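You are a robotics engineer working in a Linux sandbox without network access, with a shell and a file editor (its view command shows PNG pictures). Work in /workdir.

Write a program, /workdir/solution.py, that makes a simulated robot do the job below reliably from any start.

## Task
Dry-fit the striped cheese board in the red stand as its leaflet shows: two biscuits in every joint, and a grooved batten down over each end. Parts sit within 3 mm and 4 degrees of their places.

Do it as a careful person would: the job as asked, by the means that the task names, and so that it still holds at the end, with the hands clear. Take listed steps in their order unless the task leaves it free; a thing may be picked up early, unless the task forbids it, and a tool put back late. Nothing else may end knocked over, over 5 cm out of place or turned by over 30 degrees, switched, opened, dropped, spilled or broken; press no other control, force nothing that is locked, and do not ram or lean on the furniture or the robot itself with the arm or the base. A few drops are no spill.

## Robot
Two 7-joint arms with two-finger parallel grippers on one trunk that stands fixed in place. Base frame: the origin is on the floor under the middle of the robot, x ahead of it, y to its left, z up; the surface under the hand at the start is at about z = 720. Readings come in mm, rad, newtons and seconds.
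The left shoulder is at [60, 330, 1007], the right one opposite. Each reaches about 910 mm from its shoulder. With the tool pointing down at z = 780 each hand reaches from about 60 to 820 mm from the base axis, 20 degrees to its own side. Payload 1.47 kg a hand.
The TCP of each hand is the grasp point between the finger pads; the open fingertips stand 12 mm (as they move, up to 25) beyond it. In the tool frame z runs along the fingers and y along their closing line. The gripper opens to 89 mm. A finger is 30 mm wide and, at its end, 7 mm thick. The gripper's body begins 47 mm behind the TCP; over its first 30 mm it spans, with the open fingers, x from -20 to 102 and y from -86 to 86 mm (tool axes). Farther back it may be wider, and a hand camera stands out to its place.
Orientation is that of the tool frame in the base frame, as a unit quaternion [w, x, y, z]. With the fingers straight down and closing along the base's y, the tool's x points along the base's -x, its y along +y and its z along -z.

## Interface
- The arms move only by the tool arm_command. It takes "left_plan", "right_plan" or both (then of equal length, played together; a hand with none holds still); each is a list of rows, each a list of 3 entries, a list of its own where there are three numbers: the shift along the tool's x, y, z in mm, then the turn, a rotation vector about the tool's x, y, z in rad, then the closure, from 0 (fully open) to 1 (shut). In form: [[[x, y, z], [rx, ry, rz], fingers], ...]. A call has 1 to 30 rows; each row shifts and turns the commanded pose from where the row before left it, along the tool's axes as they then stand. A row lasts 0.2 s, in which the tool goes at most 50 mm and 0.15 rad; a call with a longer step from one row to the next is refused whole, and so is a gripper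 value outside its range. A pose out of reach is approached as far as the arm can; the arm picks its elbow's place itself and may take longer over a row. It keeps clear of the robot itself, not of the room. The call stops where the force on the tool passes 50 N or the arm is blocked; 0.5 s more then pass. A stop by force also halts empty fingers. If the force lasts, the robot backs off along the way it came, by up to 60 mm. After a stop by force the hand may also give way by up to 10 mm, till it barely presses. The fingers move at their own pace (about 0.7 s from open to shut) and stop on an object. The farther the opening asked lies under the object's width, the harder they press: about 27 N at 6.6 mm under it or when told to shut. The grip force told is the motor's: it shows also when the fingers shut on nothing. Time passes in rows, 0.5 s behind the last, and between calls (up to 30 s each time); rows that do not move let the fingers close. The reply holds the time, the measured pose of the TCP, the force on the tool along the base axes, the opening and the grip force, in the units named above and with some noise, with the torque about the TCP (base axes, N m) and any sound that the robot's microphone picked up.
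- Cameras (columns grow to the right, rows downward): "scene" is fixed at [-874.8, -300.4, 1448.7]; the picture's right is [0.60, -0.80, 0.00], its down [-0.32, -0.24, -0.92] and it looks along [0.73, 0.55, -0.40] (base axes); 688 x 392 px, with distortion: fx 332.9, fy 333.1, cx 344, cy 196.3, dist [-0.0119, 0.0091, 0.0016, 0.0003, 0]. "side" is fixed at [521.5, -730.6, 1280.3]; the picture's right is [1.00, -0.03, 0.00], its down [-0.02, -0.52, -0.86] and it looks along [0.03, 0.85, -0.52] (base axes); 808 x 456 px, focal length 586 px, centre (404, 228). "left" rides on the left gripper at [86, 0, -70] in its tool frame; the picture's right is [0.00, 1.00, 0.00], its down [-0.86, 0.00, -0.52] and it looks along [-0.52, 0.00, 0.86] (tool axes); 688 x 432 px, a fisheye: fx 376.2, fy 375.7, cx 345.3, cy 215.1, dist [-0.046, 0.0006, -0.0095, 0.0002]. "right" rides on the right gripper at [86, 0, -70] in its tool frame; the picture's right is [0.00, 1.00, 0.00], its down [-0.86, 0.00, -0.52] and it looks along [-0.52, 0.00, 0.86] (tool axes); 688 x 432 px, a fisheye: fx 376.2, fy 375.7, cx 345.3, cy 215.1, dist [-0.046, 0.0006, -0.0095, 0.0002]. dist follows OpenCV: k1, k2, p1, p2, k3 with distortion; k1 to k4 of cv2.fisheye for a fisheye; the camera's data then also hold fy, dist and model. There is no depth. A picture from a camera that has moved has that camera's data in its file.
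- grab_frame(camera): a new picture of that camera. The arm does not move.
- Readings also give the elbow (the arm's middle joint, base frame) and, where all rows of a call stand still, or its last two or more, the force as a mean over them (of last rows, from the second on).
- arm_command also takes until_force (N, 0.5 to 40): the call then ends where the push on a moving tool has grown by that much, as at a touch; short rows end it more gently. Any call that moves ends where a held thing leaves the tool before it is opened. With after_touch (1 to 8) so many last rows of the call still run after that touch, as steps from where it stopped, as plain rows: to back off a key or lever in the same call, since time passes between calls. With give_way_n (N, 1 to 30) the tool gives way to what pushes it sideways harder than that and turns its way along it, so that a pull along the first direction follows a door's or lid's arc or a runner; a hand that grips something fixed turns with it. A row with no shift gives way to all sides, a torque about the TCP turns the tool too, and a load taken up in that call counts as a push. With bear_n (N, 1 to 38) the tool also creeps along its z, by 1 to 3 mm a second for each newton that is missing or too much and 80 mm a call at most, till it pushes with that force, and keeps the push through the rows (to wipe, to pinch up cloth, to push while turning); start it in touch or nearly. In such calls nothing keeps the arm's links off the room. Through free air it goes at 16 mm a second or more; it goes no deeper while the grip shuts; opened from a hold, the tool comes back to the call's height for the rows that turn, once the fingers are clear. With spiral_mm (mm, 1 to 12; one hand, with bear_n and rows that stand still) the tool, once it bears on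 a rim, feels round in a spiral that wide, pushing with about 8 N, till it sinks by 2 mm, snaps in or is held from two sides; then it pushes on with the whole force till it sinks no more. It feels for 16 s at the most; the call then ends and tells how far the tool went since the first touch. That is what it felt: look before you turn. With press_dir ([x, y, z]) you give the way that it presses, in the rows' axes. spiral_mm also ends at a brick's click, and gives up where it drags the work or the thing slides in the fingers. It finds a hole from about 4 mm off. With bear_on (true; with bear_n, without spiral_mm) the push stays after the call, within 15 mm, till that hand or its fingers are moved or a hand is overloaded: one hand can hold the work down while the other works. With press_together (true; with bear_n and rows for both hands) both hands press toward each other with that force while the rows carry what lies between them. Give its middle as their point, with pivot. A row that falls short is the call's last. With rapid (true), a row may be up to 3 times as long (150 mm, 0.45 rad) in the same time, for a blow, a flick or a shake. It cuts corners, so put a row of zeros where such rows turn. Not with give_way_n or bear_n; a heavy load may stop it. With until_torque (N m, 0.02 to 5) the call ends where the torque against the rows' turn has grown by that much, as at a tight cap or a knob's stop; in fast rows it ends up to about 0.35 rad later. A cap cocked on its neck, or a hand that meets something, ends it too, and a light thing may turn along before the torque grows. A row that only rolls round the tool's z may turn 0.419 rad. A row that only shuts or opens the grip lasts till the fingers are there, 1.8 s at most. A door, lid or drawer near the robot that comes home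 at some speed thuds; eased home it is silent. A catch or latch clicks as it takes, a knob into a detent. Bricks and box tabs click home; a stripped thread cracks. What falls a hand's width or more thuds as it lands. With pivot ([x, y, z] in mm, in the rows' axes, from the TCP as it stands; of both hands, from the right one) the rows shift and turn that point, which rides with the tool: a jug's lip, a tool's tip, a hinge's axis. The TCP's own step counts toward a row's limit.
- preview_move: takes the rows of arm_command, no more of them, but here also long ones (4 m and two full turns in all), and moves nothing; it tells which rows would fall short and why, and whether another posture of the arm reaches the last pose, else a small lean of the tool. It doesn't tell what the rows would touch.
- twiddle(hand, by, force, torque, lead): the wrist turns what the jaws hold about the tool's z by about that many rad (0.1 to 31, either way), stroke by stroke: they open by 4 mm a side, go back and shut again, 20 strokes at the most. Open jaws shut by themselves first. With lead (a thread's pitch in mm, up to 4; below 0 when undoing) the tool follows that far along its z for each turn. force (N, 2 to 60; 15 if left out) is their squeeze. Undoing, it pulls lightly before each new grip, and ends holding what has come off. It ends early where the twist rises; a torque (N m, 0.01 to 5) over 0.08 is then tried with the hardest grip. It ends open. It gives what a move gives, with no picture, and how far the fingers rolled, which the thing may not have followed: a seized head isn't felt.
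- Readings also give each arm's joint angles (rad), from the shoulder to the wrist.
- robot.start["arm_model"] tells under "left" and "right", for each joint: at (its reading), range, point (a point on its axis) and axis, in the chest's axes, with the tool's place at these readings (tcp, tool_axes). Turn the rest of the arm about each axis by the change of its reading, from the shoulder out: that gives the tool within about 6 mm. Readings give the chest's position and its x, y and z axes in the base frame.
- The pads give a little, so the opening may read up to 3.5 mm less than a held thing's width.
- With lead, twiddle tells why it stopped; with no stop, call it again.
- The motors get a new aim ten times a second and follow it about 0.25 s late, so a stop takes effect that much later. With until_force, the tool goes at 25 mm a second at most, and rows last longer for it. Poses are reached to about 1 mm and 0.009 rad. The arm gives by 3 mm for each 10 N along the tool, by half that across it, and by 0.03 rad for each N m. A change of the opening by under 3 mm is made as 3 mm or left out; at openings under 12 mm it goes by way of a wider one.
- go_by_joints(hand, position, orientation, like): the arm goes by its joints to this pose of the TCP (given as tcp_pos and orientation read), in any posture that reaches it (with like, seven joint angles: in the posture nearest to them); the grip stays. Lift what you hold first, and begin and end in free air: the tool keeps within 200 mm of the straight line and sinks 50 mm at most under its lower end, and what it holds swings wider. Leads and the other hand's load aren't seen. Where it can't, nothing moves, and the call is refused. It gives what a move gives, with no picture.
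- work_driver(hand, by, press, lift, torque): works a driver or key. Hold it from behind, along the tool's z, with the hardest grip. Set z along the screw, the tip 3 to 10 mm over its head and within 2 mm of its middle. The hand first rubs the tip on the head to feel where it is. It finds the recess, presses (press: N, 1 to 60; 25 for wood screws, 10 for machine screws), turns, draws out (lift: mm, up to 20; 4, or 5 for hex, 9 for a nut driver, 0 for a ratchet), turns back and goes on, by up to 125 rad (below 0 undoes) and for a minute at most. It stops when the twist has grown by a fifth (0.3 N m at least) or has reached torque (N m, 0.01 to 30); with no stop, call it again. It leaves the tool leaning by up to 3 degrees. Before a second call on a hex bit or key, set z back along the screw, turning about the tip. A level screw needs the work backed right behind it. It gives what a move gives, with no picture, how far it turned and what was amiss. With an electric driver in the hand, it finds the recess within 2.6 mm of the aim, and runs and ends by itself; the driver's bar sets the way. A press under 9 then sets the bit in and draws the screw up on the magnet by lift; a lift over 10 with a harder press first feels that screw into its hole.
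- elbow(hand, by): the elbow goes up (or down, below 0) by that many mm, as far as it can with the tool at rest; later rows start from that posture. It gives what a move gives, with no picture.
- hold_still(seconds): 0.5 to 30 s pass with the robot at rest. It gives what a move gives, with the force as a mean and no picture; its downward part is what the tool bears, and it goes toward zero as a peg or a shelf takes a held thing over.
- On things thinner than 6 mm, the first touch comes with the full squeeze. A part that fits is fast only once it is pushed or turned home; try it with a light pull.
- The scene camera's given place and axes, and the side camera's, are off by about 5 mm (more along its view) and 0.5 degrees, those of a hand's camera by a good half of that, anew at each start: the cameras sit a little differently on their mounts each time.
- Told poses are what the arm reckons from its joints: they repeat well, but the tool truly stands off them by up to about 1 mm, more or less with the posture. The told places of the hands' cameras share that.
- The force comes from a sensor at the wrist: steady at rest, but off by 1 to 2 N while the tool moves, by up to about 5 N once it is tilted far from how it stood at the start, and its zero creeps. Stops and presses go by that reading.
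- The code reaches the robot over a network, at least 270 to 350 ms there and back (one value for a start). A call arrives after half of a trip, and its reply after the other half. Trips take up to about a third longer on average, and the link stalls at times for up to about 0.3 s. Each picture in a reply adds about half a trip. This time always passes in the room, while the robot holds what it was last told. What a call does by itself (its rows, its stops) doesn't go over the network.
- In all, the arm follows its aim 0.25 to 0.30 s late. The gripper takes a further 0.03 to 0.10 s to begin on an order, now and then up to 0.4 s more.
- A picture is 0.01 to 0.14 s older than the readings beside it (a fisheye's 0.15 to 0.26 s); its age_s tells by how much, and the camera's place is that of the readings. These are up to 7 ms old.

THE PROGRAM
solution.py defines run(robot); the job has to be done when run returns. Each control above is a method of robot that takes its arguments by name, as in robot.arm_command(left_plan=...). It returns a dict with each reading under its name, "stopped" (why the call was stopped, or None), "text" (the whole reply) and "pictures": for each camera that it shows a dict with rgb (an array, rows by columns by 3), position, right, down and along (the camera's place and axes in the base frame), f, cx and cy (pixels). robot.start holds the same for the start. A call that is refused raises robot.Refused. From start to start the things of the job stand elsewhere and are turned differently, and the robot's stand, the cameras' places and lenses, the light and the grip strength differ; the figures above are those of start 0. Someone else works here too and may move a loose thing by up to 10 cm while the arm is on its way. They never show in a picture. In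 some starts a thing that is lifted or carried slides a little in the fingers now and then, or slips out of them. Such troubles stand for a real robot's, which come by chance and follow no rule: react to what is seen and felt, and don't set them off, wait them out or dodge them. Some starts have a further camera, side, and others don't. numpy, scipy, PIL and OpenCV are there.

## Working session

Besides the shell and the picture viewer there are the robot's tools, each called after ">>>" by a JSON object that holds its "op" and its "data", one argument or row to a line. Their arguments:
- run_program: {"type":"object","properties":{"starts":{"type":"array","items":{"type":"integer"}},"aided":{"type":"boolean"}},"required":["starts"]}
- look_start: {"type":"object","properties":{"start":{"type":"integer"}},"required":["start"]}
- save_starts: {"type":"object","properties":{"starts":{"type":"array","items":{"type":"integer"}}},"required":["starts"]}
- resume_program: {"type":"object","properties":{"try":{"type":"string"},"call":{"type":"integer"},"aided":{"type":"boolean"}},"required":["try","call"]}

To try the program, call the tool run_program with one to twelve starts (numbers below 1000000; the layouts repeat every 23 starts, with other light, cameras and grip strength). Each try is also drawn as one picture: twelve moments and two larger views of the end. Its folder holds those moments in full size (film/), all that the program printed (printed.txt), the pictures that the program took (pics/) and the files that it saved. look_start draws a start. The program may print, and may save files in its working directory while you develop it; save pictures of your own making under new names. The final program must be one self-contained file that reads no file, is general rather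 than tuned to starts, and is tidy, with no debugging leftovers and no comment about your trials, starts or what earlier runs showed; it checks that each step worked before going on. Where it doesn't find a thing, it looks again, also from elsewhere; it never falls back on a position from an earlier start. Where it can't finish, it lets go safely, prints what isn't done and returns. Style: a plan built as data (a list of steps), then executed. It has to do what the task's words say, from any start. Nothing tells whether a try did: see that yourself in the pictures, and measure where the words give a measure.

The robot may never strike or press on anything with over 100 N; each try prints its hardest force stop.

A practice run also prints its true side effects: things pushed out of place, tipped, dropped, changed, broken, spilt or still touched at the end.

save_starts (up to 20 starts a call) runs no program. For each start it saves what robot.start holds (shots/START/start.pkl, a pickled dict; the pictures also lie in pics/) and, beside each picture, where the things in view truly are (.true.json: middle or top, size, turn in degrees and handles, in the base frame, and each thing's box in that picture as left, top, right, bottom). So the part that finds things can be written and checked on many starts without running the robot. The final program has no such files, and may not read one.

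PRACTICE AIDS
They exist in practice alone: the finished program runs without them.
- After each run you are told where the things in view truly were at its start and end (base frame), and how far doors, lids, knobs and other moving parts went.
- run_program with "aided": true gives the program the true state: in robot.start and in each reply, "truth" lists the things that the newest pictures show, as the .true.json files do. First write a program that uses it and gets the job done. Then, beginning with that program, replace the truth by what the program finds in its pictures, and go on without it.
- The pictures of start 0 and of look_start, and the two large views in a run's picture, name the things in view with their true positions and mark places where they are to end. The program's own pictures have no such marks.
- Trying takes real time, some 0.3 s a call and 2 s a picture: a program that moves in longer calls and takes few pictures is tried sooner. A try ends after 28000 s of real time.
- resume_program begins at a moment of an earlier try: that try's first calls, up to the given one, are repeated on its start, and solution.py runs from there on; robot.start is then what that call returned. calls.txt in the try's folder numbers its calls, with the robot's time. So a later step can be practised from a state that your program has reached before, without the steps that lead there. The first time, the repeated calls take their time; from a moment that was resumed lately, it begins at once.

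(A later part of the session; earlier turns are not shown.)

```bash
cd /workdir; cat src/40_plan.py src/50_job.py
```

```text
# ---------------------------------------------------------------- choosing grips

SIDES = [Pose(R=np.round(R)) for R in Rotation.create_group("O").as_matrix()]
FINGER_ROOM = 6.0  # between each open finger and the part
LIFT = 35.0
TIPPED = (0, 8, -8, 15, -15, 22, -22)  # degrees by which the fingers may tip a stave on the bench as they shut
EASED = (0, 1, -1, 2, -2, 3, -3, 4, -4)  # degrees by which a part may be tilted on its way into a joint


@dataclass(eq=False)
class Grip:
    hand: Hand
    tool: Pose  # in the part's axes
    width: float
    depth: float
    cost: float


@dataclass(eq=False)
class Hold:
    """A grip on a part in one pose, which may be tilted from its resting pose for the arm to reach it."""
    grip: Grip
    part: Part
    tilt: float
    lift: float
    cost: float

    def tool(self, height=0.0):
        return (tilted(self.part, self.tilt) * self.grip.tool).shifted(way_up(self.part, self.tilt) * height)

    @property
    def opening(self):
        return self.grip.width + 2 * FINGER_ROOM + self.part.free * STAVE[2] * abs(math.sin(math.radians(self.tilt)))

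    def is_clear(self, obstacles):
        hull = Hull(self.opening)
        return all(self.grip.hand.clearance(self.tool(height), hull, obstacles) >= 0
                   for height in np.linspace(0, self.lift, 4))


def tilted(part, degrees):
    """A part's pose when it is tilted about the edge by which it rests or enters its joint."""
    if not degrees:
        return part.pose
    half, angle = part.kind.shape.half, math.radians(degrees)
    pivot, R = np.array([half[0] - 4.0, 0, -half[2]]), turn(np.eye(3)[part.kind.slack_axis] * angle)
    return part.pose * Pose(pivot - R @ pivot + UP * half[1] * abs(math.sin(angle)), R)


def way_up(part, degrees):
    """The direction in which a part is lifted: one that the fingers have tipped on the bench goes the way it leans."""
    return turn(part.pose.R[:, 0] * math.radians(degrees)) @ UP if part.free else UP


def side_grips(hands, kind, side, leans, spots):
    """Grips from the side that is the z of this frame, with the camera toward its x."""
    half = np.abs(side.R.T) @ kind.shape.half
    body = np.concatenate([box.points(10.0) for box in BODY[:3]])
    for (i, lean), (j, (along, depth)) in itertools.product(enumerate(np.radians(leans)), enumerate(spots)):
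        R = orientation(0, 0, lean)
        tips = np.array([along, 0, half[2] - depth + FINGER_WIDTH / 2 * abs(math.sin(lean))])
        tool = Pose(tips - FINGER_REACH * R[:, 2], R)
        _, down, ahead = (tool * NOMINAL_MOUNT).to_local(half * [1, 0, 1])
        if Box(Pose(), half).distance(tool.to_base(body)).min() > 5.0:
            cost = i + j + 4.0 * (abs(down) > 0.58 * ahead)
            yield from (Grip(hand, side * tool, 2 * half[1], depth, cost) for hand in hands)


def fitting_grips(hands, kind):
    """The grips with which a part can go into the board."""
    return [grip for twin in Part(kind, Pose()).twins() for grip in side_grips(hands, kind, twin, kind.leans, kind.spots)]


def carrying_grips(hands, part):
    """Grips from above on a part as it rests."""
    grips = []
    for side in SIDES:
        half = np.abs(side.R.T) @ part.kind.shape.half
        if (part.pose * side).R[2, 2] > 0.7 and half[1] < 20.0:
            spots = [(-share * half[0], min(19.0, 2 * half[2] - 2.0)) for share in ((0, 0.35, 0.7) if half[0] > 50 else (0,))]
            grips += side_grips(hands, part.kind, side, (25, 12, 38, 0), spots)
    return grips


def holds(grips, parts, tilts, lift):
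    """The ways in which these grips reach a part in one of these poses, straight up from it too; cheapest first."""
    found = []
    for part, tilt in itertools.product(parts, tilts):
        pose, rise = tilted(part, tilt), way_up(part, tilt) * lift
        for grip in grips:
            hand, tool = grip.hand, pose * grip.tool
            if tool.R[2, 2] < -0.3:
                stretch = max(hand.stretch(tool), hand.stretch(tool.shifted(rise)))
                if stretch <= MOST_STRETCH:
                    twist = abs(math.remainder(tool.yaw + 0.8 * hand.mirror, math.tau))
                    across = -hand.mirror * tool.p[1] / 200.0
                    strain = max(0.0, stretch - EASY_STRETCH) / 5.0 + max(0.0, twist - 1.0) + max(0.0, across)
                    found.append(Hold(grip, part, tilt, lift, strain + abs(tilt) * (0.25 if part.free else 3.0)))
    return sorted(found, key=lambda hold: hold.cost)


def taking_holds(grips, part):
    on_edge = part.kind.slack_axis == 0 and abs(part.pose.R[2, 2]) > 0.9
    return holds(grips, [part], (TIPPED if part.free else EASED) if on_edge else (0,), LIFT)


def fitting_holds(grips, place):
    return holds(grips, [Part(place.kind, pose) for pose in place.twins()], EASED, place.kind.travel + 6.0)


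@dataclass
class Transfer:
    take: Hold
    put: Hold

    @property
    def cost(self):
        return self.take.grip.cost + self.take.cost + self.put.cost


def cheapest_transfer(takes, puts, obstacles):
    """The cheapest pair of holds with the same grip that both keep clear."""
    by_grip, clear = {}, functools.cache(lambda hold: hold.is_clear(obstacles))
    for put in puts:
        by_grip.setdefault(put.grip, []).append(put)
    transfers = [Transfer(take, put) for take in takes for put in by_grip.get(take.grip, ())]
    return next((t for t in sorted(transfers, key=lambda t: t.cost) if clear(t.take) and clear(t.put)), None)


def plan_fitting(hands, part, place, obstacles):
    """How one hand brings a part from where it is to its place in the board, if any can."""
    grips = fitting_grips(hands, part.kind)
    return cheapest_transfer(taking_holds(grips, part), fitting_holds(grips, place), obstacles)


def free_spots(bare, obstacles, kind):
    """Places on the bare bench where a part could stand, each with the room round it."""
    grid = PlanView.grid(BENCH_Z)
    free = bare & ~np.any([box.distance(grid + UP * (box.pose.p[2] - BENCH_Z)) < 0 for box in obstacles], axis=0)
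    room = distance_transform_edt(free) * PlanView.PITCH
    outline = kind.shape.box(Pose()).points(20.0)
    nudges = np.array(list(itertools.product(range(0, 40, 10), range(0, 50, 10))))
    for yaw, *corner in itertools.product(np.radians(range(0, 360, 30)), range(500, 680, 40), range(-300, 450, 50)):
        points = (corner + nudges)[:, None] + Pose.level(np.zeros(3), yaw).to_base(outline)[:, :2]
        rooms = map_coordinates(room, ((points - PlanView.place(0, 0)) / PlanView.PITCH).T, order=0).min(0)
        if rooms.max() > 16.0:
            middle = [*(corner + nudges[rooms.argmax()]), BENCH_Z + kind.shape.half[2]]
            yield Part(kind, Pose.level(middle, yaw), free=True), rooms.max()


def best_grips(candidates, obstacles, count=3):
    """A few cheap, clear holds for each hand and way round."""
    groups = {}
    for hold in sorted(candidates, key=lambda hold: hold.grip.cost + hold.cost):
        group = groups.setdefault((hold.grip.hand, *np.sign(np.round(hold.grip.tool.R[:, 1]))), {})
        if len(group) < count and hold.grip not in group and hold.is_clear(obstacles):
            group[hold.grip] = hold
    return [hold for group in groups.values() for hold in group.values()]


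def plan_setting_aside(takes, place, spots, hands, obstacles, later_obstacles):
    """How a part gets to one of these spots on the bench, from where it can later go to its place."""
    takes = best_grips(takes, obstacles)
    fits = best_grips(fitting_holds(fitting_grips(hands, place.kind), place), later_obstacles)
    options = []
    for spot, room in spots:
        downs = [Transfer(take, put) for take in takes for put in holds([take.grip], [spot], (0,), LIFT)]
        ups = [Transfer(take, fit) for fit in fits for take in holds([fit.grip], [spot], (0,), LIFT)]
        if downs and ups:
            down, up = min(downs, key=lambda t: t.cost), min(ups, key=lambda t: t.cost)
            options.append((down.cost + up.cost + max(0.0, 60.0 - room) / 8.0, down, up))
    return next((down for _, down, up in sorted(options, key=lambda option: option[0])
                 if down.put.is_clear(obstacles) and up.take.is_clear(later_obstacles)), None)


# ---------------------------------------------------------------- the job

SURVEY_Y = {"left": (400.0, 170.0), "right": (-350.0, -120.0)}
SIDE_STEP = np.array([-45.0, 0.0, 0.0])  # toward the robot, to see past a held part
SEARCH = (0.0, 0.8, -0.8, 1.6, -1.6)  # across the board, where a part doesn't go in
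BATTEN_STAND_OFF = 2.5
ATTEMPTS = 4


class Stuck(Exception):
    """The job cannot go on."""


def eased(hand, part):
    """The tool pose that brings the held part to this pose, tilted no more than the arm's reach asks for."""
    tools = [tilted(part, tilt) * hand.load.pose.inverse() for tilt in EASED]
    return next((tool for tool in tools if hand.stretch(tool) <= MOST_STRETCH), min(tools, key=hand.stretch))


def looking_at(hand, R, point, distance):
    """The tool pose of this orientation from which the camera looks straight at a point."""
    camera = Pose(R=R) * hand.mount
    return Pose(point - camera.to_base([0, 0, distance]), R)


class Job:
    def __init__(self, robot):
        self.hands = [Hand(robot, side) for side in ("left", "right")]
        self.steps = leaflet_steps()
        self.stand, self.rack, self.fixtures, self.bare = None, None, [], None
        self.loose = []
        self.fitted = {}  # for each step done, its part as seen, in the stand's axes
        self.active = None

    # The scene

    def board(self):
        return [part.carried(self.stand) for part in self.fitted.values()]

    def obstacles(self, without=None):
        return self.fixtures + [part.box for part in self.loose + self.board() if part is not without]

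    def use(self, hand):
        """Makes room for this hand."""
        if self.active not in (None, hand):
            self.rest(self.active)
        self.active = hand

    def rest(self, hand):
        hand.play(hand.way(hand.aim, hand.azimuth, hand.rest, self.obstacles()))

    def get_ready(self):
        for hand in self.hands:
            self.rest(hand)

    def survey(self):
        """Finds the stand and all loose parts."""
        views = []
        for hand in self.hands:
            self.use(hand)
            hand.open(FULL_OPENING)
            shots = []
            for y in SURVEY_Y[hand.side]:
                hand.travel(Pose([580, y, 1020], orientation(0, 0, math.radians(42))), self.obstacles())
                shots.append((hand.picture(), hand.tool))
            if hand.mount is NOMINAL_MOUNT:
                hand.mount, _ = calibrate_mount([picture for picture, _ in shots])
            views += [hand.view(*shot) for shot in shots]
        survey = Survey(views)
        if self.stand is None:
            self.stand, self.rack = survey.stand(), survey.rack()
            self.fixtures = [STAND_SHAPE.box(self.stand), self.rack]
        wanted = [step.part.kind for step in self.steps if step.name not in self.fitted]
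        staves = survey.staves([kind for kind in wanted if kind.shape is STAVE_SHAPE], [part.box for part in self.board()])
        battens = survey.battens(wanted.count(GROOVED_BATTEN))
        self.loose = staves + survey.biscuits(self.rack, wanted.count(OVAL_BISCUIT)) + battens
        if self.bare is None:
            self.fixtures += [Box(Pose([*part.pose.p[:2], BENCH_Z]), np.array([42.0, 25.0, HOLDER[2]])) for part in battens]
            self.bare = survey.bare.copy()
            for part in staves:
                self.bare |= part.box.distance(PlanView.grid(part.pose.p[2])) < 30

    # Taking a part

    def sight(self, view, part):
        """Where a resting part is in a close picture."""
        if part.kind is GROOVED_BATTEN:
            return locate_standing_batten([view], part.pose.p, 6.0)
        floor = BENCH_Z + (2.0 if part.free else RACK[2] + 1.0)
        return locate_resting([view], part.kind.shape, part.pose, 7.0, 0.08, floor)

    def look_before_taking(self, hold):
        """Looks at the part from above its grip, and tells whether it is near enough to where it was thought to be."""
        hand, part = hold.grip.hand, hold.part
        self.use(hand)
        hand.open(hold.opening, wait=False)
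        top = part.pose.p + UP * (part.box.corners()[:, 2].max() - part.pose.p[2])
        distance = 205.0 if part.kind.shape is STAVE_SHAPE else 165.0
        view = hand.look_from(looking_at(hand, hold.tool().R, top, distance), self.obstacles(), [hold.tool(LIFT), hold.tool()])
        pose, share = self.sight(view, part)
        if share < 0.45:
            raise Mishap(f"the {part.kind.name} is not where it was seen")
        turned, part.pose = np.linalg.norm(turn_between(part.pose.R, pose.R)), squared(pose, part.pose.p[2])
        return turned < 0.15

    def take(self, hold):
        hand, part = hold.grip.hand, hold.part
        above = hold.tool(hold.grip.depth + 8.0)
        hand.travel(above, self.obstacles())
        if hand.feel(hold.tool(), 5.0):
            hand.play([above])
            raise Mishap(f"the {hand.side} hand met something on its way down to the {part.kind.name}")
        hand.shut(Part(part.kind, tilted(part, hold.tilt)), hold.grip.width)
        self.loose.remove(part)
        hand.play([hand.aim.shifted(way_up(part, hold.tilt) * hold.lift)], 12.0)

    def fetch(self, part, plan):
        """Plans a transfer of a part, looks at the part, plans again if need be, and takes it."""
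        for _ in range(3):
            transfer = plan()
            if transfer is None:
                return None
            if self.look_before_taking(transfer.take):
                self.take(transfer.take)
                return transfer
        raise Mishap(f"the looks at the {part.kind.name} disagree")

    def let_go(self, hand, depth):
        hand.open(hand.grip_width + 2 * FINGER_ROOM)
        hand.play([hand.aim.raised(depth + 12.0)], 20.0)

    # Setting a part aside

    def obstacles_at(self, step, without):
        """What will be in the way when it is this step's turn."""
        earlier = self.steps[:self.steps.index(step)]
        due = {other.part.kind for other in earlier} - {other.part.kind for other in self.steps[len(earlier):]}
        return (self.fixtures + [other.part.carried(self.stand).box.grown([0, 6, 0]) for other in earlier]
                + [part.box for part in self.loose if part is not without and part.kind not in due])

    def set_aside(self, part, step):
        """Stands a part on the bench where it can be taken up for its step."""
        def plan():
            grips = fitting_grips(self.hands, part.kind) + carrying_grips(self.hands, part)
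            spots = free_spots(self.bare, self.obstacles(part), part.kind)
            return plan_setting_aside(taking_holds(grips, part), step.part.carried(self.stand), spots,
                                      self.hands, self.obstacles(part), self.obstacles_at(step, part))

        transfer = self.fetch(part, plan)
        if transfer is None:
            return None
        hand, spot = transfer.put.grip.hand, transfer.put.part
        tool = spot.pose * hand.load.pose.inverse()
        hand.travel(tool.raised(15.0), self.obstacles(), [tool])
        hand.feel(tool.raised(-6.0), 3.0, 2.0)
        moved = Part(part.kind, squared(hand.held().pose, spot.pose.p[2]), free=True)
        self.loose.append(moved)
        self.let_go(hand, transfer.put.grip.depth)
        return moved

    def stave_steps(self):
        """Each loose stave with the step that it is meant for: of two alike, the harder one to get goes first."""
        pairs, left = [], sorted(self.loose, key=lambda part: -part.pose.p[0])
        for step in self.steps:
            part = next((part for part in left if part.kind is step.part.kind), None)
            if step.name not in self.fitted and part and part.kind.shape is STAVE_SHAPE:
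                pairs.append((part, step))
                left.remove(part)
        return pairs

    def bring_out_staves(self):
        """Moves the staves that the rising board would shut in."""
        for part, step in self.stave_steps()[1:]:
            if not plan_fitting(self.hands, part, step.part.carried(self.stand), self.obstacles_at(step, part)):
                self.set_aside(part, step)

    # Fitting a part

    def stand_in(self, view):
        """The stand's pose as this picture shows it, going by the topmost stave once there is one."""
        staves = [part for part in self.fitted.values() if part.kind.shape is STAVE_SHAPE]
        shape, place = (STAVE_SHAPE, staves[-1].pose) if staves else (STAND_SHAPE, Pose())
        pose, share = locate_top([view], shape, self.stand * place, 6.0, 0.025)
        if share < 0.4:
            raise Mishap("the board is not to be seen clearly")
        return squared(pose, (self.stand * place).p[2]) * place.inverse()

    def take_aim(self, hand, place):
        """Looks at the held part and the board together. Returns the place, given in the stand's axes, as seen."""
        kind = place.kind
        beside = UP * 55.0 if kind is OVAL_BISCUIT else SIDE_STEP + UP * (kind.travel + 14.0)
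        pose = self.stand * place.pose
        way_in = [eased(hand, Part(kind, pose.raised(height))) for height in np.linspace(kind.travel + 4.0, 0, 3)]
        view = hand.look_from(pose.shifted(beside) * hand.load.pose.inverse(), self.obstacles(), way_in)
        pose, share = locate_held(view, kind.shape, hand.held().pose)
        if share > 0.5:
            hand.load.pose = between_pads(hand.tool.inverse() * pose)
        return place.carried(self.stand_in(view.behind([hand.held().box.grown(1.5)])))

    def lower(self, hand, goal, start, end, force):
        """Lowers the held part, feeling its way, between two heights over a pose. Returns the height it got to."""
        hand.settle(eased(hand, Part(goal.kind, goal.pose.raised(start))), UP)
        hand.feel(eased(hand, Part(goal.kind, goal.pose.raised(end))), force, 2.0 if start - end < 30 else 5.0)
        return hand.held().pose.p[2] - goal.pose.p[2]

    def seat(self, hand, goal):
        """Puts the held part into its joint, trying a little to either side if it doesn't go in."""
        kind = goal.kind
        for across in SEARCH:
            aim = Part(kind, goal.pose * Pose([0, across, 0]))
            start = kind.travel + 4.0
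            if kind is GROOVED_BATTEN:
                stand_off, end = Part(kind, aim.pose * Pose([-BATTEN_STAND_OFF, 0, 0])), POCKET_DEPTH + 4.0
                if self.lower(hand, stand_off, start, end, kind.push) > end + 3.0:
                    continue
                start = end
            if self.lower(hand, aim, start, -6.0, kind.push) < 4.0:
                return
        raise Mishap(f"the {kind.name} does not go in")

    def check(self, hand, step, goal):
        """Looks at a part that has been put in, and notes where it sits."""
        kind = goal.kind
        top = goal.pose.raised(kind.shape.half[2]).p
        tool = looking_at(hand, hand.aim.R, top, 215.0 if kind.shape is STAVE_SHAPE else 170.0)
        view = hand.look_from(tool.shifted(SIDE_STEP * (kind is OVAL_BISCUIT)), self.obstacles() + [goal.box])
        if kind.shape is STAVE_SHAPE:
            stand, _ = locate_top([view.behind([part.box for part in self.board() + [goal]])], STAND_SHAPE, self.stand, 6.0, 0.025)
        else:
            stand = self.stand_in(view.behind([goal.box]))
        floor = top[2] - (kind.travel + 1.0 if kind is OVAL_BISCUIT else 6.0)
        pose, share = locate_resting([view], kind.shape, stand * step.part.pose, 5.0, 0.03, floor)
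        offset = stand.to_local(pose.p) - step.part.pose.p
        self.fitted[step.name] = Part(kind, step.part.pose.shifted(offset * [1, 0, 0]))
        return offset, share

    def fit(self, step):
        """Fetches a part for this step, puts it in and checks it."""
        kind = step.part.kind
        place = step.part.carried(self.stand)
        if kind.shape is STAVE_SHAPE:
            self.bring_out_staves()
        parts = [part for part in self.loose if part.kind is kind]
        parts.sort(key=lambda part: part.pose.p[0] * (1 if kind is GROOVED_BATTEN else -1))
        if not parts:
            raise Mishap(f"no {kind.name} is to be seen")
        transfer = None
        for part in parts:
            transfer = transfer or self.fetch(part, lambda: plan_fitting(self.hands, part, place, self.obstacles(part)))
        if transfer is None:
            part = self.set_aside(parts[0], step)
            transfer = part and self.fetch(part, lambda: plan_fitting(self.hands, part, place, self.obstacles(part)))
        if transfer is None:
            raise Mishap(f"no hand can fit the {kind.name}")
        hand = transfer.put.grip.hand
        goal = self.take_aim(hand, transfer.put.part.carried(self.stand.inverse()))
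        self.seat(hand, goal)
        self.let_go(hand, transfer.put.grip.depth)
        self.check(hand, step, goal)


def run(robot):
    job = Job(robot)
    plan = [("bring the hands to the bench", job.get_ready),
            ("find the parts", job.survey),
            *[(f"fit {step.name}", functools.partial(job.fit, step)) for step in job.steps],
            ("take the hands away", job.get_ready)]
    for name, action in plan:
        try:
            action()
        except (Mishap, Stuck) as trouble:
            print(f"Not done: {name}: {trouble}")
            return
```

```bash
cd /workdir; cat dev/h.py dev/fits.py dev/fake.py dev/all.sh dev/env.py dev/lib.py dev/mont.py
```

```text
# ======== dev harness: logging only
import pickle as _pk, time as _time, traceback as _tb
np.set_printoptions(precision=1,suppress=True,linewidth=200)
_LOG=None; _N={'call':0,'pic':0,'t':0.0,'img':0}; _FITS=[]
def _log(*a):
    print('%4d %6.1f'%(_N['call'],_N['t']),*a,file=_LOG,flush=True)
def _d(pose,ref):
    d=ref.inverse()*pose; return 'd%s r%s'%(d.p,(1000*Rotation.from_matrix(d.R).as_rotvec()).round())
class _Robot:
    def __init__(s,r): s._r=r; s.start=r.start; s.Refused=r.Refused
    def __getattr__(s,name):
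        f=getattr(s._r,name)
        def g(**k):
            d=f(**k); _N['call']+=1; _N['t']=d.get('time_s',_N['t'])
            if name=='grab_frame':
                _N['pic']=_N['call']
            if d.get('stopped') or 'ound' in d['text'] : _log('   !',name,{a:b for a,b in k.items() if 'plan' not in a},str(d.get('stopped'))[:70],[l for l in d['text'].split('\n') if 'ound' in l])
            return d
        return g
def _wrap(obj,name,after=None,before=None):
    f=obj[name] if isinstance(obj,dict) else getattr(obj,name)
    def g(*a,**k):
        if before: before(*a,**k)
        try: r=f(*a,**k)
        except (Mishap,Stuck) as e:
            if not getattr(e,'seen',0): _log('   MISHAP in',name,e); e.seen=1
            raise
        if after: after(r,*a,**k)
        return r
    if isinstance(obj,dict): obj[name]=g
    else: setattr(obj,name,g)
_SH={id(STAND_SHAPE):'stand',id(STAVE_SHAPE):'stave',id(BISCUIT_SHAPE):'biscuit',id(BATTEN_SHAPE):'batten'}
def _after_locate(r,views,shape,guess,slack,leeway,floor=BENCH_Z+2):
    if _N.get('quiet'): return
    v=views[0]
    _log('      fit',_SH[id(shape)],'pic',getattr(v,'n',None),_d(r[0],guess),'q%.2f'%r[1])
    _FITS.append(dict(n=getattr(v,'n',None),cam=(v.camera.p,v.camera.R),hidden=np.packbits(v.hidden>0.5),shape=_SH[id(shape)],guess=(guess.p,guess.R),pose=(r[0].p,r[0].R),q=r[1],slack=slack,leeway=leeway,floor=floor))
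_wrap(globals(),'locate',_after_locate)
def _tag(r,h,*a,**k): r.n=_N['pic']
_wrap(Hand,'view',_tag)
def _st(t):
    s=stance_of(t,0); return '%s az%d pi%d le%d'%(s[:3],*np.degrees(s[3:]).round())
_wrap(Hand,'travel',lambda r,h,goal,*a,**k:_log('    travel',h.side,_st(h.tool),'miss %.1f'%h.miss(h.aim),'q',h.joints))
_wrap(Hand,'settle',lambda r,h,goal,*a,**k:_log('    settle',h.tool.p-goal.p,'miss %.1f'%h.miss(goal),'f',h.force))
_wrap(Hand,'feel',lambda r,h,goal,*a,**k:_log('    feel',r,h.tool.p-goal.p,'f',h.force,'w',h.opening))
_wrap(Hand,'shut',lambda r,h,*a,**k:_log('    shut w',h.opening,'f',h.force,'err',h.tool.p-h.aim.p))
_wrap(Hand,'play')
_wrap(Hand,'take_posture',lambda r,h,like:_log('    posture',h.side,h.joints,'miss %.1f'%h.miss(h.rest)))
_wrap(Job,'lower',lambda r,*a,**k:_log('   lower -> %.1f'%r))
_wrap(Job,'check',lambda r,*a,**k:_log('   check',r))
_wrap(Job,'take_aim',lambda r,j,h,place:_log('   aim',_d(r.pose,j.stand*place.pose)))
_wrap(Job,'fit',None,lambda j,step:_log('STEP',step.name))
_wrap(Job,'set_aside',None,lambda j,part,step:_log('ASIDE',part.kind.name,part.pose.p))
_wrap(Job,'take',None,lambda j,hold:_log('  take',hold.part.kind.name,hold.part.pose.p,'yaw %.1f'%np.degrees(hold.part.pose.yaw),hold.grip.hand.side,'tilt',hold.tilt))
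def _sv(r,j):
    _N['quiet']=0; _log('SURVEY stand',j.stand.p,'%.1f'%np.degrees(j.stand.yaw),[(p.kind.name[:3],p.pose.p.round().tolist(),round(np.degrees(p.pose.yaw))) for p in j.loose])
_wrap(Job,'survey',_sv,lambda j:_N.update(quiet=1))
_run=run
def run(robot):
    global _LOG
    _LOG=open('log.txt','w')
    try: _run(_Robot(robot))
    except Exception: _log(_tb.format_exc()); print(_tb.format_exc()[-600:])
    print('calls',_N['call'],'t',_N['t'])
    _pk.dump(_FITS,open('fits.pkl','wb'))
# dev/fits.py RUN i j ... : overlays of logged fits ; importable helpers
exec(open('/workdir/dev/env.py').read())
SH={'stand':STAND_SHAPE,'stave':STAVE_SHAPE,'biscuit':BISCUIT_SHAPE,'batten':BATTEN_SHAPE}
def loadfits(run):
    d=glob.glob(f'/workdir/runs/{run}')[0]; F=pickle.load(open(d+'/fits.pkl','rb')); fs=runpics(d)
    calls=[int(l.split()[0]) for l in open(d+'/calls.txt') if 'grab_frame' in l]
    for f in F:
        f['file']=fs[calls.index(f['n'])] if f['n'] in calls else None
    return F
def fview(f):
    v=View(loadpic(f['file']),Pose(*f['cam'])); v.hidden=np.unpackbits(f['hidden']).reshape(v.hidden.shape).astype(np.float32); return v
def crop(im,v,p,s,w=600,h=700):
    u=v.project(p)*s; x=int(np.clip(u[0]-w/2,0,im.shape[1]-w)); y=int(np.clip(u[1]-h/2,0,max(0,im.shape[0]-h))); return im[y:y+h,x:x+w]
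def overlay(F,n,s=2,w=500,h=860):
    im=None
    for f in F:
        if f['n']==n:
            v=fview(f); im=draw(v,Pose(*f['pose']),SH[f['shape']],im,s=s,floor=f['floor']); p=f['pose'][0]
    im=crop(im,v,p,s,w,h).copy(); cv2.putText(im,str(n),(5,20),0,.7,(255,255,0),2); return im
if __name__=='__main__':
    F=loadfits(sys.argv[1]); s=int(os.environ.get('S',2))
    save(hst([overlay(F,int(n),s,int(os.environ.get('W',450)),int(os.environ.get('H',860))) for n in sys.argv[2:]]),'a')
# kinematic stand-in robot: tests planning and motion without pictures
__name__='x'
exec(open('/workdir/dev/t11.py').read())
from kin import Kin
class Fake:
    class Refused(Exception): pass
    def __init__(s,n):
        s.start=pickle.load(open(f'/workdir/shots/{n}/start.pkl','rb')); st=s.start
        s.K={h:Kin(st['arm_model'][h],np.array(st['chest position'])) for h in('left','right')}
        s.q={h:np.array(st[h+'_joint angles']) for h in s.K}; s.w={h:88.8 for h in s.K}; s.width={h:0 for h in s.K}
        s.aim={h:Pose(*s.K[h].fk(s.q[h])[:2]) for h in s.K}; s.t=0; s.events=[]; s.step=''
        s.start=dict(st,**s.reply())
    def reply(s):
        d={'stopped':None}
        for h in s.K:
            p,R=s.K[h].fk(s.q[h])[:2]; x,y,z,w=Rotation.from_matrix(R).as_quat()
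            d.update({h+'_tcp_pos':p,h+'_orientation':[w,x,y,z],h+'_ft_force':[0,0,0],h+'_gripper_width':s.w[h],h+'_joint angles':s.q[h]})
        return d
    def arm_command(s,**k):
        for h in s.K:
            worst=0
            for sh,rv,c in k.get(h+'_plan',[]):
                assert np.linalg.norm(sh)<=50 and np.linalg.norm(rv)<=.15
                s.t+=.2; s.w[h]=max((1-c)*89,s.width[h])
                for _ in range(2):
                    s.aim[h]=s.aim[h]*Pose(np.array(sh)/2,turn(np.array(rv)/2)) if _==0 else end
                    if _==0: end=(s.aim[h]*Pose(np.array(sh)/2,turn(np.array(rv)/2)).inverse())*Pose(sh,turn(rv))
                    s.q[h],e=s.K[h].ik(s.aim[h].p,s.aim[h].R,s.q[h],25)
                worst=max(worst,e)
            if worst>3: s.events.append(f'SHORT {h[0]} {worst:.0f} [{s.step}] {s.q[h].round(1)}')
        s.t+=.9
        return s.reply()
    def go_by_joints(s,hand,position,orientation,like):
        R=q2R(orientation); s.q[hand],e=s.K[hand].ik(np.array(position),R,like); s.aim[hand]=Pose(position,R); s.t+=4
        s.events.append(f'J{hand[0]}{[i for i,p in enumerate(REST_POSTURES) if np.allclose(p,like)][0]}')
        return s.reply()
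class DV:
    def behind(s,b): return s
Hand.view=lambda s,*a:DV()
def locate(views,shape,guess,*a,**k): return guess,1.0
Job.sight=lambda s,view,part:(part.pose,1.0)
_shut=Hand.shut
def shut(h,part,width): h.robot.width[h.side]=width; _shut(h,part,width); h.robot.width[h.side]=width
Hand.shut=shut
_open=Hand.open
def opn(h,*a,**k): h.robot.width[h.side]=0; _open(h,*a,**k)
Hand.open=opn
def survey(j):
    for hand in j.hands:
        j.use(hand); hand.open(FULL_OPENING)
        for y in SURVEY_Y[hand.side]: hand.travel(Pose([580,y,1020],orientation(0,0,math.radians(42))),j.obstacles())
    m=mk(LAY); j.stand,j.rack,j.fixtures,j.loose,j.bare=m.stand,m.rack,m.fixtures,m.loose,m.bare
    for p in j.loose:
        if p.kind is GROOVED_BATTEN: p.pose=Pose.level([round(p.pose.p[0],-1),round(p.pose.p[1],-1),811],np.pi/2)
Job.survey=survey
_fit=Job.fit
def fit(j,step): j.hands[0].robot.step=step.name; return _fit(j,step)
Job.fit=fit
_aside=Job.set_aside
def aside(j,part,step):
    r=_aside(j,part,step); j.hands[0].robot.events.append('P'+part.kind.name[:3]+(str(r.pose.p[:2].round())+'%d'%np.degrees(r.pose.yaw) if r else '-none')); return r
Job.set_aside=aside
if os.environ.get('PATCH'): exec(os.environ['PATCH'])
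for LAY in map(int,sys.argv[1:]):
    r=Fake(LAY); t=time.time(); run(r); print(LAY,'t %d cpu %d'%(r.t,time.time()-t),' '.join(r.events),flush=True)
cd /workdir; (python3 dev/fake.py 0 1 2 3 4 5 6 7 8 9 10 11 > /tmp/a.txt 2>&1 &  python3 dev/fake.py 12 13 14 15 16 17 18 19 20 21 22 > /tmp/b.txt 2>&1; wait); cat /tmp/a.txt /tmp/b.txt | cut -c1-500
import sys,glob,pickle,json,os,time; sys.path.insert(0,'/workdir/dev')
from lib import *
np.set_printoptions(precision=2,suppress=True,linewidth=170)
exec(compile(''.join(open(f).read() for f in sorted(glob.glob('/workdir/src/*.py'))),'sol','exec'))
def q2R(q): return Rotation.from_quat([q[1],q[2],q[3],q[0]]).as_matrix()
def runpics(d): return [f for f in sorted(glob.glob(d+'/pics/*.png')) if not os.path.basename(f).startswith('000')]
def base(view,s=2):
    im=view.rgb.copy(); im[...,2]+=40*view.hidden
    return cv2.resize(np.clip(im,0,255).astype(np.uint8),None,fx=s,fy=s,interpolation=cv2.INTER_CUBIC)
def draw(view,pose,shape,im=None,s=2,c=(0,255,0),floor=722):
    if im is None: im=base(view,s)
    pieces=shape.edges(view,pose,floor)
    a=view.project(pose.to_base(pieces[:,0]-.6*pieces[:,1])); b=view.project(pose.to_base(pieces[:,0]+.6*pieces[:,1]))
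    for i in range(len(a)):
        cv2.line(im,tuple((((a[i]+.5)*s-.5)*16).astype(int)),tuple((((b[i]+.5)*s-.5)*16).astype(int)),c,1,cv2.LINE_AA,4)
    return im
def truth(s):
    seen={}
    for f in glob.glob(f'/workdir/shots/{s}/pics/*.true.json'):
        for t in json.load(open(f))['things']: seen[(t['name'],tuple(t['centre']))]=t
    return list(seen.values())
def told(p): return Pose(p['position'],Rotation.from_matrix(np.array([p['right'],p['down'],p['along']]).T).as_matrix())
def mkview(pic,tool,mount,w):
    v=View(pic,tool*mount); v.tool=tool
    return v.behind([b.grown(0.7).carried(tool) for b in finger_boxes(w)])
def logviews(d,n=None):
    y0,log,tr=pickle.load(open('/workdir/runs/'+d+'/log.pkl','rb')); fs=runpics('/workdir/runs/'+d)
    R=[(s,loadpic(f),Pose(rd[s+'_tcp_pos'],q2R(rd[s+'_orientation']))) for f,(s,rd,_) in list(zip(fs,log))[:n]]
    M={h:calibrate_mount([p for s,p,_ in R if s==h][:2])[0] for h in('left','right')}
    return [mkview(p,t,M[s],88.8) for s,p,t in R]
def show(tag,pose,ref,q):
    d=ref.inverse()*pose; print(tag,'d',d.p,'mrad',(1000*Rotation.from_matrix(d.R).as_rotvec()).round(0),'q %.2f'%q)
import json, pickle, numpy as np, cv2
from PIL import Image
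from scipy.spatial.transform import Rotation as Rot
def loadpic(path):
    path=path.replace('.png','')
    p=json.load(open(path+'.json')); p['rgb']=np.array(Image.open(path+'.png').convert('RGB'))
    for k in('position','right','down','along','dist'):
        if k in p: p[k]=np.array(p[k],float)
    return p
def project(p,X):
    X=np.asarray(X,float)-p['position']
    R=np.array([p['right'],p['down'],p['along']])
    c=X@R.T
    if p.get('model')=='fisheye':
        r=np.hypot(c[...,0],c[...,1])+1e-9; th=np.arctan2(r,c[...,2]); k=p['dist']; t2=th*th
        d=th*(1+t2*(k[0]+t2*(k[1]+t2*(k[2]+t2*k[3]))))/r
        return np.stack([p['cx']+p['f']*d*c[...,0],p['cy']+p['fy']*d*c[...,1]],-1)
    return np.stack([p['cx']+p['f']*c[...,0]/c[...,2],p['cy']+p.get('fy',p['f'])*c[...,1]/c[...,2]],-1)
def ortho(p,z,x0,x1,y0,y1,s=2.0):
    # picture right = +y, down = +x
    xs=x0+np.arange(int((x1-x0)*s))/s; ys=y0+np.arange(int((y1-y0)*s))/s
    X,Y=np.meshgrid(xs,ys,indexing='ij')
    uv=project(p,np.stack([X,Y,np.full_like(X,z)],-1)).astype(np.float32)
    return cv2.remap(p['rgb'],uv[...,0],uv[...,1],cv2.INTER_CUBIC)
def grid(im,x0,y0,s,step=50):
    im=im.copy()
    h,w=im.shape[:2]
    for x in np.arange(np.ceil(x0/step)*step,x0+h/s,step):
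        r=int(round((x-x0)*s)); cv2.line(im,(0,r),(12,r),(255,255,0),1); im[r,::6]=(255,255,0); cv2.putText(im,'%g'%x,(14,r+4),0,0.4,(255,255,0),1)
    for y in np.arange(np.ceil(y0/step)*step,y0+w/s,step):
        c=int(round((y-y0)*s)); im[::6,min(c,w-1)]=(255,255,0); cv2.putText(im,'%g'%y,(c-10,12),0,0.4,(255,255,0),1)
    return im
def save(im,name): Image.fromarray(im).save('/workdir/pics/'+name+'.png')
def plane(p,o,u,v,ur,vr,s):
    # columns along u, rows along v
    us=ur[0]+np.arange(int((ur[1]-ur[0])*s))/s; vs=vr[0]+np.arange(int((vr[1]-vr[0])*s))/s
    X=np.array(o,float)+us[None,:,None]*np.array(u,float)+vs[:,None,None]*np.array(v,float)
    uv=project(p,X).astype(np.float32)
    return cv2.remap(p['rgb'],uv[...,0],uv[...,1],cv2.INTER_CUBIC)
def ticks(im,ur,vr,s,step=10):
    im=im.copy(); h,w=im.shape[:2]
    for a in np.arange(np.ceil(ur[0]/step)*step,ur[1],step):
        c=int(round((a-ur[0])*s)); im[::8,min(c,w-1)]=(0,255,255); cv2.putText(im,'%g'%a,(c-10,10),0,0.35,(255,255,0),1)
    for a in np.arange(np.ceil(vr[0]/step)*step,vr[1],step):
        r=int(round((a-vr[0])*s)); im[min(r,h-1),::8]=(0,255,255); cv2.putText(im,'%g'%a,(0,r+4),0,0.35,(255,255,0),1)
    return im
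def pl(p,o,u,v,ur,vr,s,step=10): return ticks(plane(p,o,u,v,ur,vr,s),ur,vr,s,step)
def vst(ims):
    w=max(i.shape[1] for i in ims); return np.vstack([np.pad(i,((0,2),(0,w-i.shape[1]),(0,0))) for i in ims])
def hst(ims):
    h=max(i.shape[0] for i in ims); return np.hstack([np.pad(i,((0,h-i.shape[0]),(0,2),(0,0))) for i in ims])
def rp(run,n):
    import glob
    return loadpic(sorted(glob.glob('/workdir/runs/%03d_*/pics/%03d_*.png'%(run,n)))[0])
import sys
from PIL import Image, ImageDraw
def mont(files,out,cols=2,scale=1.0,crop=None):
    ims=[Image.open(f).convert('RGB') for f in files]
    if crop: ims=[i.crop(crop) for i in ims]
    ims=[i.resize((int(i.width*scale),int(i.height*scale)),Image.LANCZOS) for i in ims]
    w=max(i.width for i in ims);h=max(i.height for i in ims)
    W=Image.new('RGB',(w*cols,h*((len(ims)+cols-1)//cols)))
    for k,i in enumerate(ims):
        ImageDraw.Draw(i).text((4,4),files[k].split('/')[-1],fill=(255,255,0)); W.paste(i,(k%cols*w,k//cols*h))
    W.save(out)
if __name__=='__main__':
    import glob
    d=glob.glob('/workdir/runs/'+sys.argv[1]+'*')[0]; cols=int(sys.argv[2]); sc=float(sys.argv[3])
    fs=[sorted(glob.glob(d+'/pics/'+(a if '_' in a else a.zfill(3)+'_')+'*.png'))[0] for a in sys.argv[4:]]
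    mont(fs,'/workdir/pics/a.png',cols,sc)
```

```bash
cd /workdir; ls runs; ls runs/012_start1 | head -30; cat runs/012_start1/log.txt | cut -c1-220 | tail -90
```

```text
002_start1
004_start21
005_start21
006_start21
007_start1
007_start11
007_start6
007_start7
007_start9
008_start21
009_start0
009_start1
009_start10
009_start11
009_start13
009_start14
009_start15
009_start17
009_start18
009_start19
009_start20
009_start3
009_start5
011_start1
011_start21
012_start1
012_start21
calls.txt
film
film.png
fits.pkl
log.txt
pics
printed.txt
solution.py
 196  368.2     travel right [ 549.6 -380.   802.4] az90 pi0 le40 miss 1.3 q [-0.1  0.5 -0.3  1.9  0.9  1.2 -2.5]
 197  368.2       fit biscuit pic 197 d[2.7 1.6 0.5] r[-0.  0. -1.] q0.50
 197  368.2   take biscuit [ 549.6 -334.7  737.3] yaw -90.1 right tilt 0
 198  370.3     travel right [ 549.5 -348.3  785.7] az90 pi0 le40 miss 1.2 q [-0.   0.5 -0.3  2.   0.9  1.1 -2.5]
 199  372.2     feel False [ 0.3 -1.1  0.5] f [-0.2 -0.6  0.8] w 16.1
 200  373.4     shut w 3.8 f [-0.1 -0.6  0.8] err [ 0.3 -1.1  0.6]
 202  377.8     travel right [ 725.7 -111.3  950.8] az90 pi0 le40 miss 0.6 q [ 0.2  0.8 -0.1  1.1  0.8  1.3 -1.7]
 203  377.8       fit biscuit pic 203 d[-0.5 -0.1 -0. ] r[-0. -0.  2.] q1.00
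 203  377.8       fit stave pic 203 d[ 0.5 -1.7  0. ] r[-0.  0. -5.] q1.00
 203  377.8    aim d[-0.5  1.5  0. ] r[ 0. -0. -5.]
 205  381.7     settle [-0.1 -0.3 -0.3] miss 0.7 f [-0.2 -0.6  0.8]
 206  384.8    ! arm_command {'until_force': 4.0} stopped in row 11 (right hand): the force on the tool changed by as mu []
 206  384.8     feel True [ 0.4 -0.6  5.4] f [-0.5 -0.4  1.4] w 3.8
 206  384.8    lower -> -0.6
 209  389.0     travel right [ 682.7 -143.6  933.5] az90 pi0 le40 miss 1.1 q [ 0.2  0.6 -0.1  1.4  0.8  1.2 -1.8]
 210  389.0       fit stave pic 210 d[-0.3 -1.4  0.1] r[-0. -0. -5.] q0.60
 210  389.0       fit biscuit pic 210 d[ 0.4  0.1 -0.4] r[-1.  0. -3.] q1.00
 210  389.0    check (array([ 0.4,  0.1, -0.4]), 1.0)
 210  389.0 STEP stave 5, the plain walnut stave
 212  396.6     travel left [705.9 277.9 841.4] az12 pi0 le44 miss 1.7 q [-2.5 -0.6  2.6  2.1  0.2 -0.2  0.3]
 213  396.6       fit stave pic 213 d[ 0.2 -1.2 -0.8] r[-0. -1.  1.] q0.97
 213  396.6   take plain walnut stave [763.7 287.9 737. ] yaw 12.0 left tilt 0
 214  398.9     travel left [746.6 285.3 789.4] az12 pi0 le44 miss 1.7 q [-2.6 -0.8  2.7  1.9  0.2 -0.2  0.4]
 215  401.2     feel False [-0.   1.5 -0.6] f [0.5 0.3 0.2] w 30.4
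 216  402.5     shut w 17.8 f [1. 0. 1.] err [ 0.2  1.2 -0.4]
 218  407.5     posture left [-2.6  0.6  2.5  2.5 -0.5  0.6  0.1] miss 2.1
 219  411.6     travel left [681.3 -31.7 931.7] az-90 pi0 le43 miss 2.1 q [-0.3  1.1  1.1  1.3 -0.3  0.8 -1.1]
 220  411.6       fit stave pic 220 d[-0.4 -0.1  0.1] r[ 0.  0. -0.] q0.83
 220  411.6       fit stave pic 220 d[-0.5 -1.3  0.3] r[-0. -0. -5.] q0.83
 220  411.6    aim d[ 0.5  1.3 -0. ] r[ 0.  0. -5.]
 223  417.4     settle [-0.1  0.4  0.5] miss 1.0 f [ 0.7  0.6 -1.3]
 224  420.5     feel False [0.7 0.5 5.8] f [0.2 0.7 5.3] w 17.8
 224  420.5    lower -> -0.2
 227  425.1     travel left [726.1  10.5 991.5] az-90 pi0 le44 miss 4.9 q [-0.2  1.1  1.1  0.9 -0.2  1.1 -1.2]
 228  425.1       fit stand pic 228 d[-2.1 -0.3  1.2] r[ 0.  1. -3.] q0.96
 228  425.1       fit stave pic 228 d[ 1.7 -1.6 -0.6] r[-0. -0. -1.] q1.00
 228  425.1    check (array([ 1.7, -1.6, -0.6]), 1.0)
 228  425.1 STEP right batten
 230  433.3     travel right [ 718.  -404.   947.6] az90 pi0 le42 miss 1.0 q [-0.3  1.  -0.3  0.7  0.9  1.8 -2. ]
 231  433.3       fit batten pic 231 d[ 4.4 -3.9 -0.7] r[-0.  0. -3.] q0.69
 231  433.3       fit batten pic 231 d[-1.2 -5.1  0.1] r[  0.  -0. 274.] q0.12
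 231  433.3       fit batten pic 231 d[-1.   0.4 -0.1] r[ -0.   0. 397.] q0.50
 231  433.3       fit batten pic 231 d[-0.2 -0.4 -0.9] r[-0.  0.  6.] q0.94
 231  433.3       fit batten pic 231 d[ 0.3  2.1 -1.1] r[   0.   -0. -193.] q0.56
 231  433.3       fit batten pic 231 d[3.6 7.  0.1] r[  0.   0. 258.] q0.50
 231  433.3   take batten [ 730.4 -360.2  811. ] yaw 90.4 right tilt 0
 232  435.9     travel right [ 729.9 -377.5  932.2] az90 pi0 le42 miss 1.5 q [-0.2  1.  -0.3  0.7  0.9  1.7 -2. ]
 233  440.2     feel False [-0.   0.5 -0.7] f [ 0.3 -0.6  0.8] w 30.1
 234  441.7     shut w 17.8 f [ 0.2 -0.6  0.9] err [-0.1  0.4 -0.5]
 236  445.8     travel right [ 679.4 -171.2 1049.2] az90 pi0 le42 miss 1.6 q [ 0.2  0.5 -0.3  1.2  0.9  1.5 -1.8]
 237  445.8       fit batten pic 237 d[-0.6 -0.1  0.2] r[ 0. -1. -3.] q0.50
 237  445.8       fit batten pic 237 d[11.3 -0.1  0.2] r[   0. -142.   -2.] q0.75
 237  445.8       fit stave pic 237 d[-2.2 -1.8  1.1] r[ 0. -0. -3.] q0.91
 237  445.8    aim d[-2.2 -1.5 -0. ] r[ 0. -0. -3.]
 239  449.9     settle [ 0.  -0.2  0.3] miss 0.7 f [ 0.2 -0.5  0.1]
 241  458.2     feel False [ 0.5 -0.5 -0.5] f [ 0.3 -0.4 -0.1] w 17.8
 241  458.2    lower -> 15.5
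 244  463.0     settle [-0.1  0.8 -0.1] miss 1.1 f [ 0.3 -0.7 -0.2]
 245  465.2    ! arm_command {'until_force': 8.0} stopped in row 7 (right hand): the force on the tool changed by as muc []
 245  465.2     feel True [ 0.2  1.1 17.1] f [ 0.  -0.5  0.7] w 17.8
 245  465.2    lower -> 11.1
 248  470.7     settle [-0.5  0.6  0.6] miss 1.3 f [ 0.2 -0.5 -0.1]
 250  478.9     feel False [-0.3 -0.2 -0.3] f [ 0.2 -0.6  0.1] w 17.8
 250  478.9    lower -> 15.8
 253  483.8     settle [ 0.2  0.1 -0.3] miss 0.7 f [ 0.2 -0.6  0. ]
 254  486.1    ! arm_command {'until_force': 8.0} stopped in row 7 (right hand): the force on the tool changed by as muc []
 254  486.1     feel True [ 0.6  0.1 16.8] f [ 0.  -0.4  0.8] w 17.8
 254  486.1    lower -> 10.9
 257  491.8     settle [-0.3 -0.1  0.4] miss 1.0 f [ 0.5 -0.4  0. ]
 259  500.0     feel False [-1.  -0.8 -0.1] f [ 0.5 -0.7  0.1] w 17.8
 259  500.0    lower -> 15.9
 262  504.8     settle [-0.3  0.1 -0.5] miss 0.9 f [ 0.3 -0.5 -0.1]
 263  507.1    ! arm_command {'until_force': 8.0} stopped in row 7 (right hand): the force on the tool changed by as muc []
 263  507.1     feel True [ 0.5 -0.  17. ] f [ 0.1 -0.5  1. ] w 17.8
 263  507.1    lower -> 11.0
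 265  510.8     settle [ 0.1 -0.1 -0.3] miss 0.7 f [ 0.4 -0.5 -0.2]
 267  518.9     feel False [-0.4 -1.6 -1.2] f [ 0.2 -0.4 -0.1] w 17.8
 267  518.9    lower -> 14.8
 270  523.6     settle [-0.5 -0.   0.4] miss 1.0 f [ 0.4 -0.5 -0.2]
 271  526.0    ! arm_command {'until_force': 8.0} stopped in row 7 (right hand): the force on the tool changed by as muc []
 271  526.0     feel True [ 0.7  0.8 16.7] f [ 0.3 -0.3  0.5] w 17.8
 271  526.0    lower -> 10.8
 274  531.5     settle [ 0.1  0.2 -0.1] miss 0.7 f [ 0.4 -0.4 -0.2]
 276  539.6     feel False [ 0.3 -1.  -0.3] f [ 0.4 -0.3 -0.1] w 17.8
 276  539.6    lower -> 15.8
 279  544.5     settle [ 0.4 -0.3  0.1] miss 0.8 f [ 0.5 -0.2 -0.2]
 280  546.8    ! arm_command {'until_force': 8.0} stopped in row 7 (right hand): the force on the tool changed by as muc []
 280  546.8     feel True [ 0.6  0.4 17. ] f [ 0.4 -0.6  0.7] w 17.8
 280  546.8    lower -> 11.1
 280  546.8    MISHAP in fit the batten does not go in
```

```bash
cd /workdir; S=2 W=560 H=860 python3 dev/fits.py 012_start1 203 220 237
```

```text
(no output)
```

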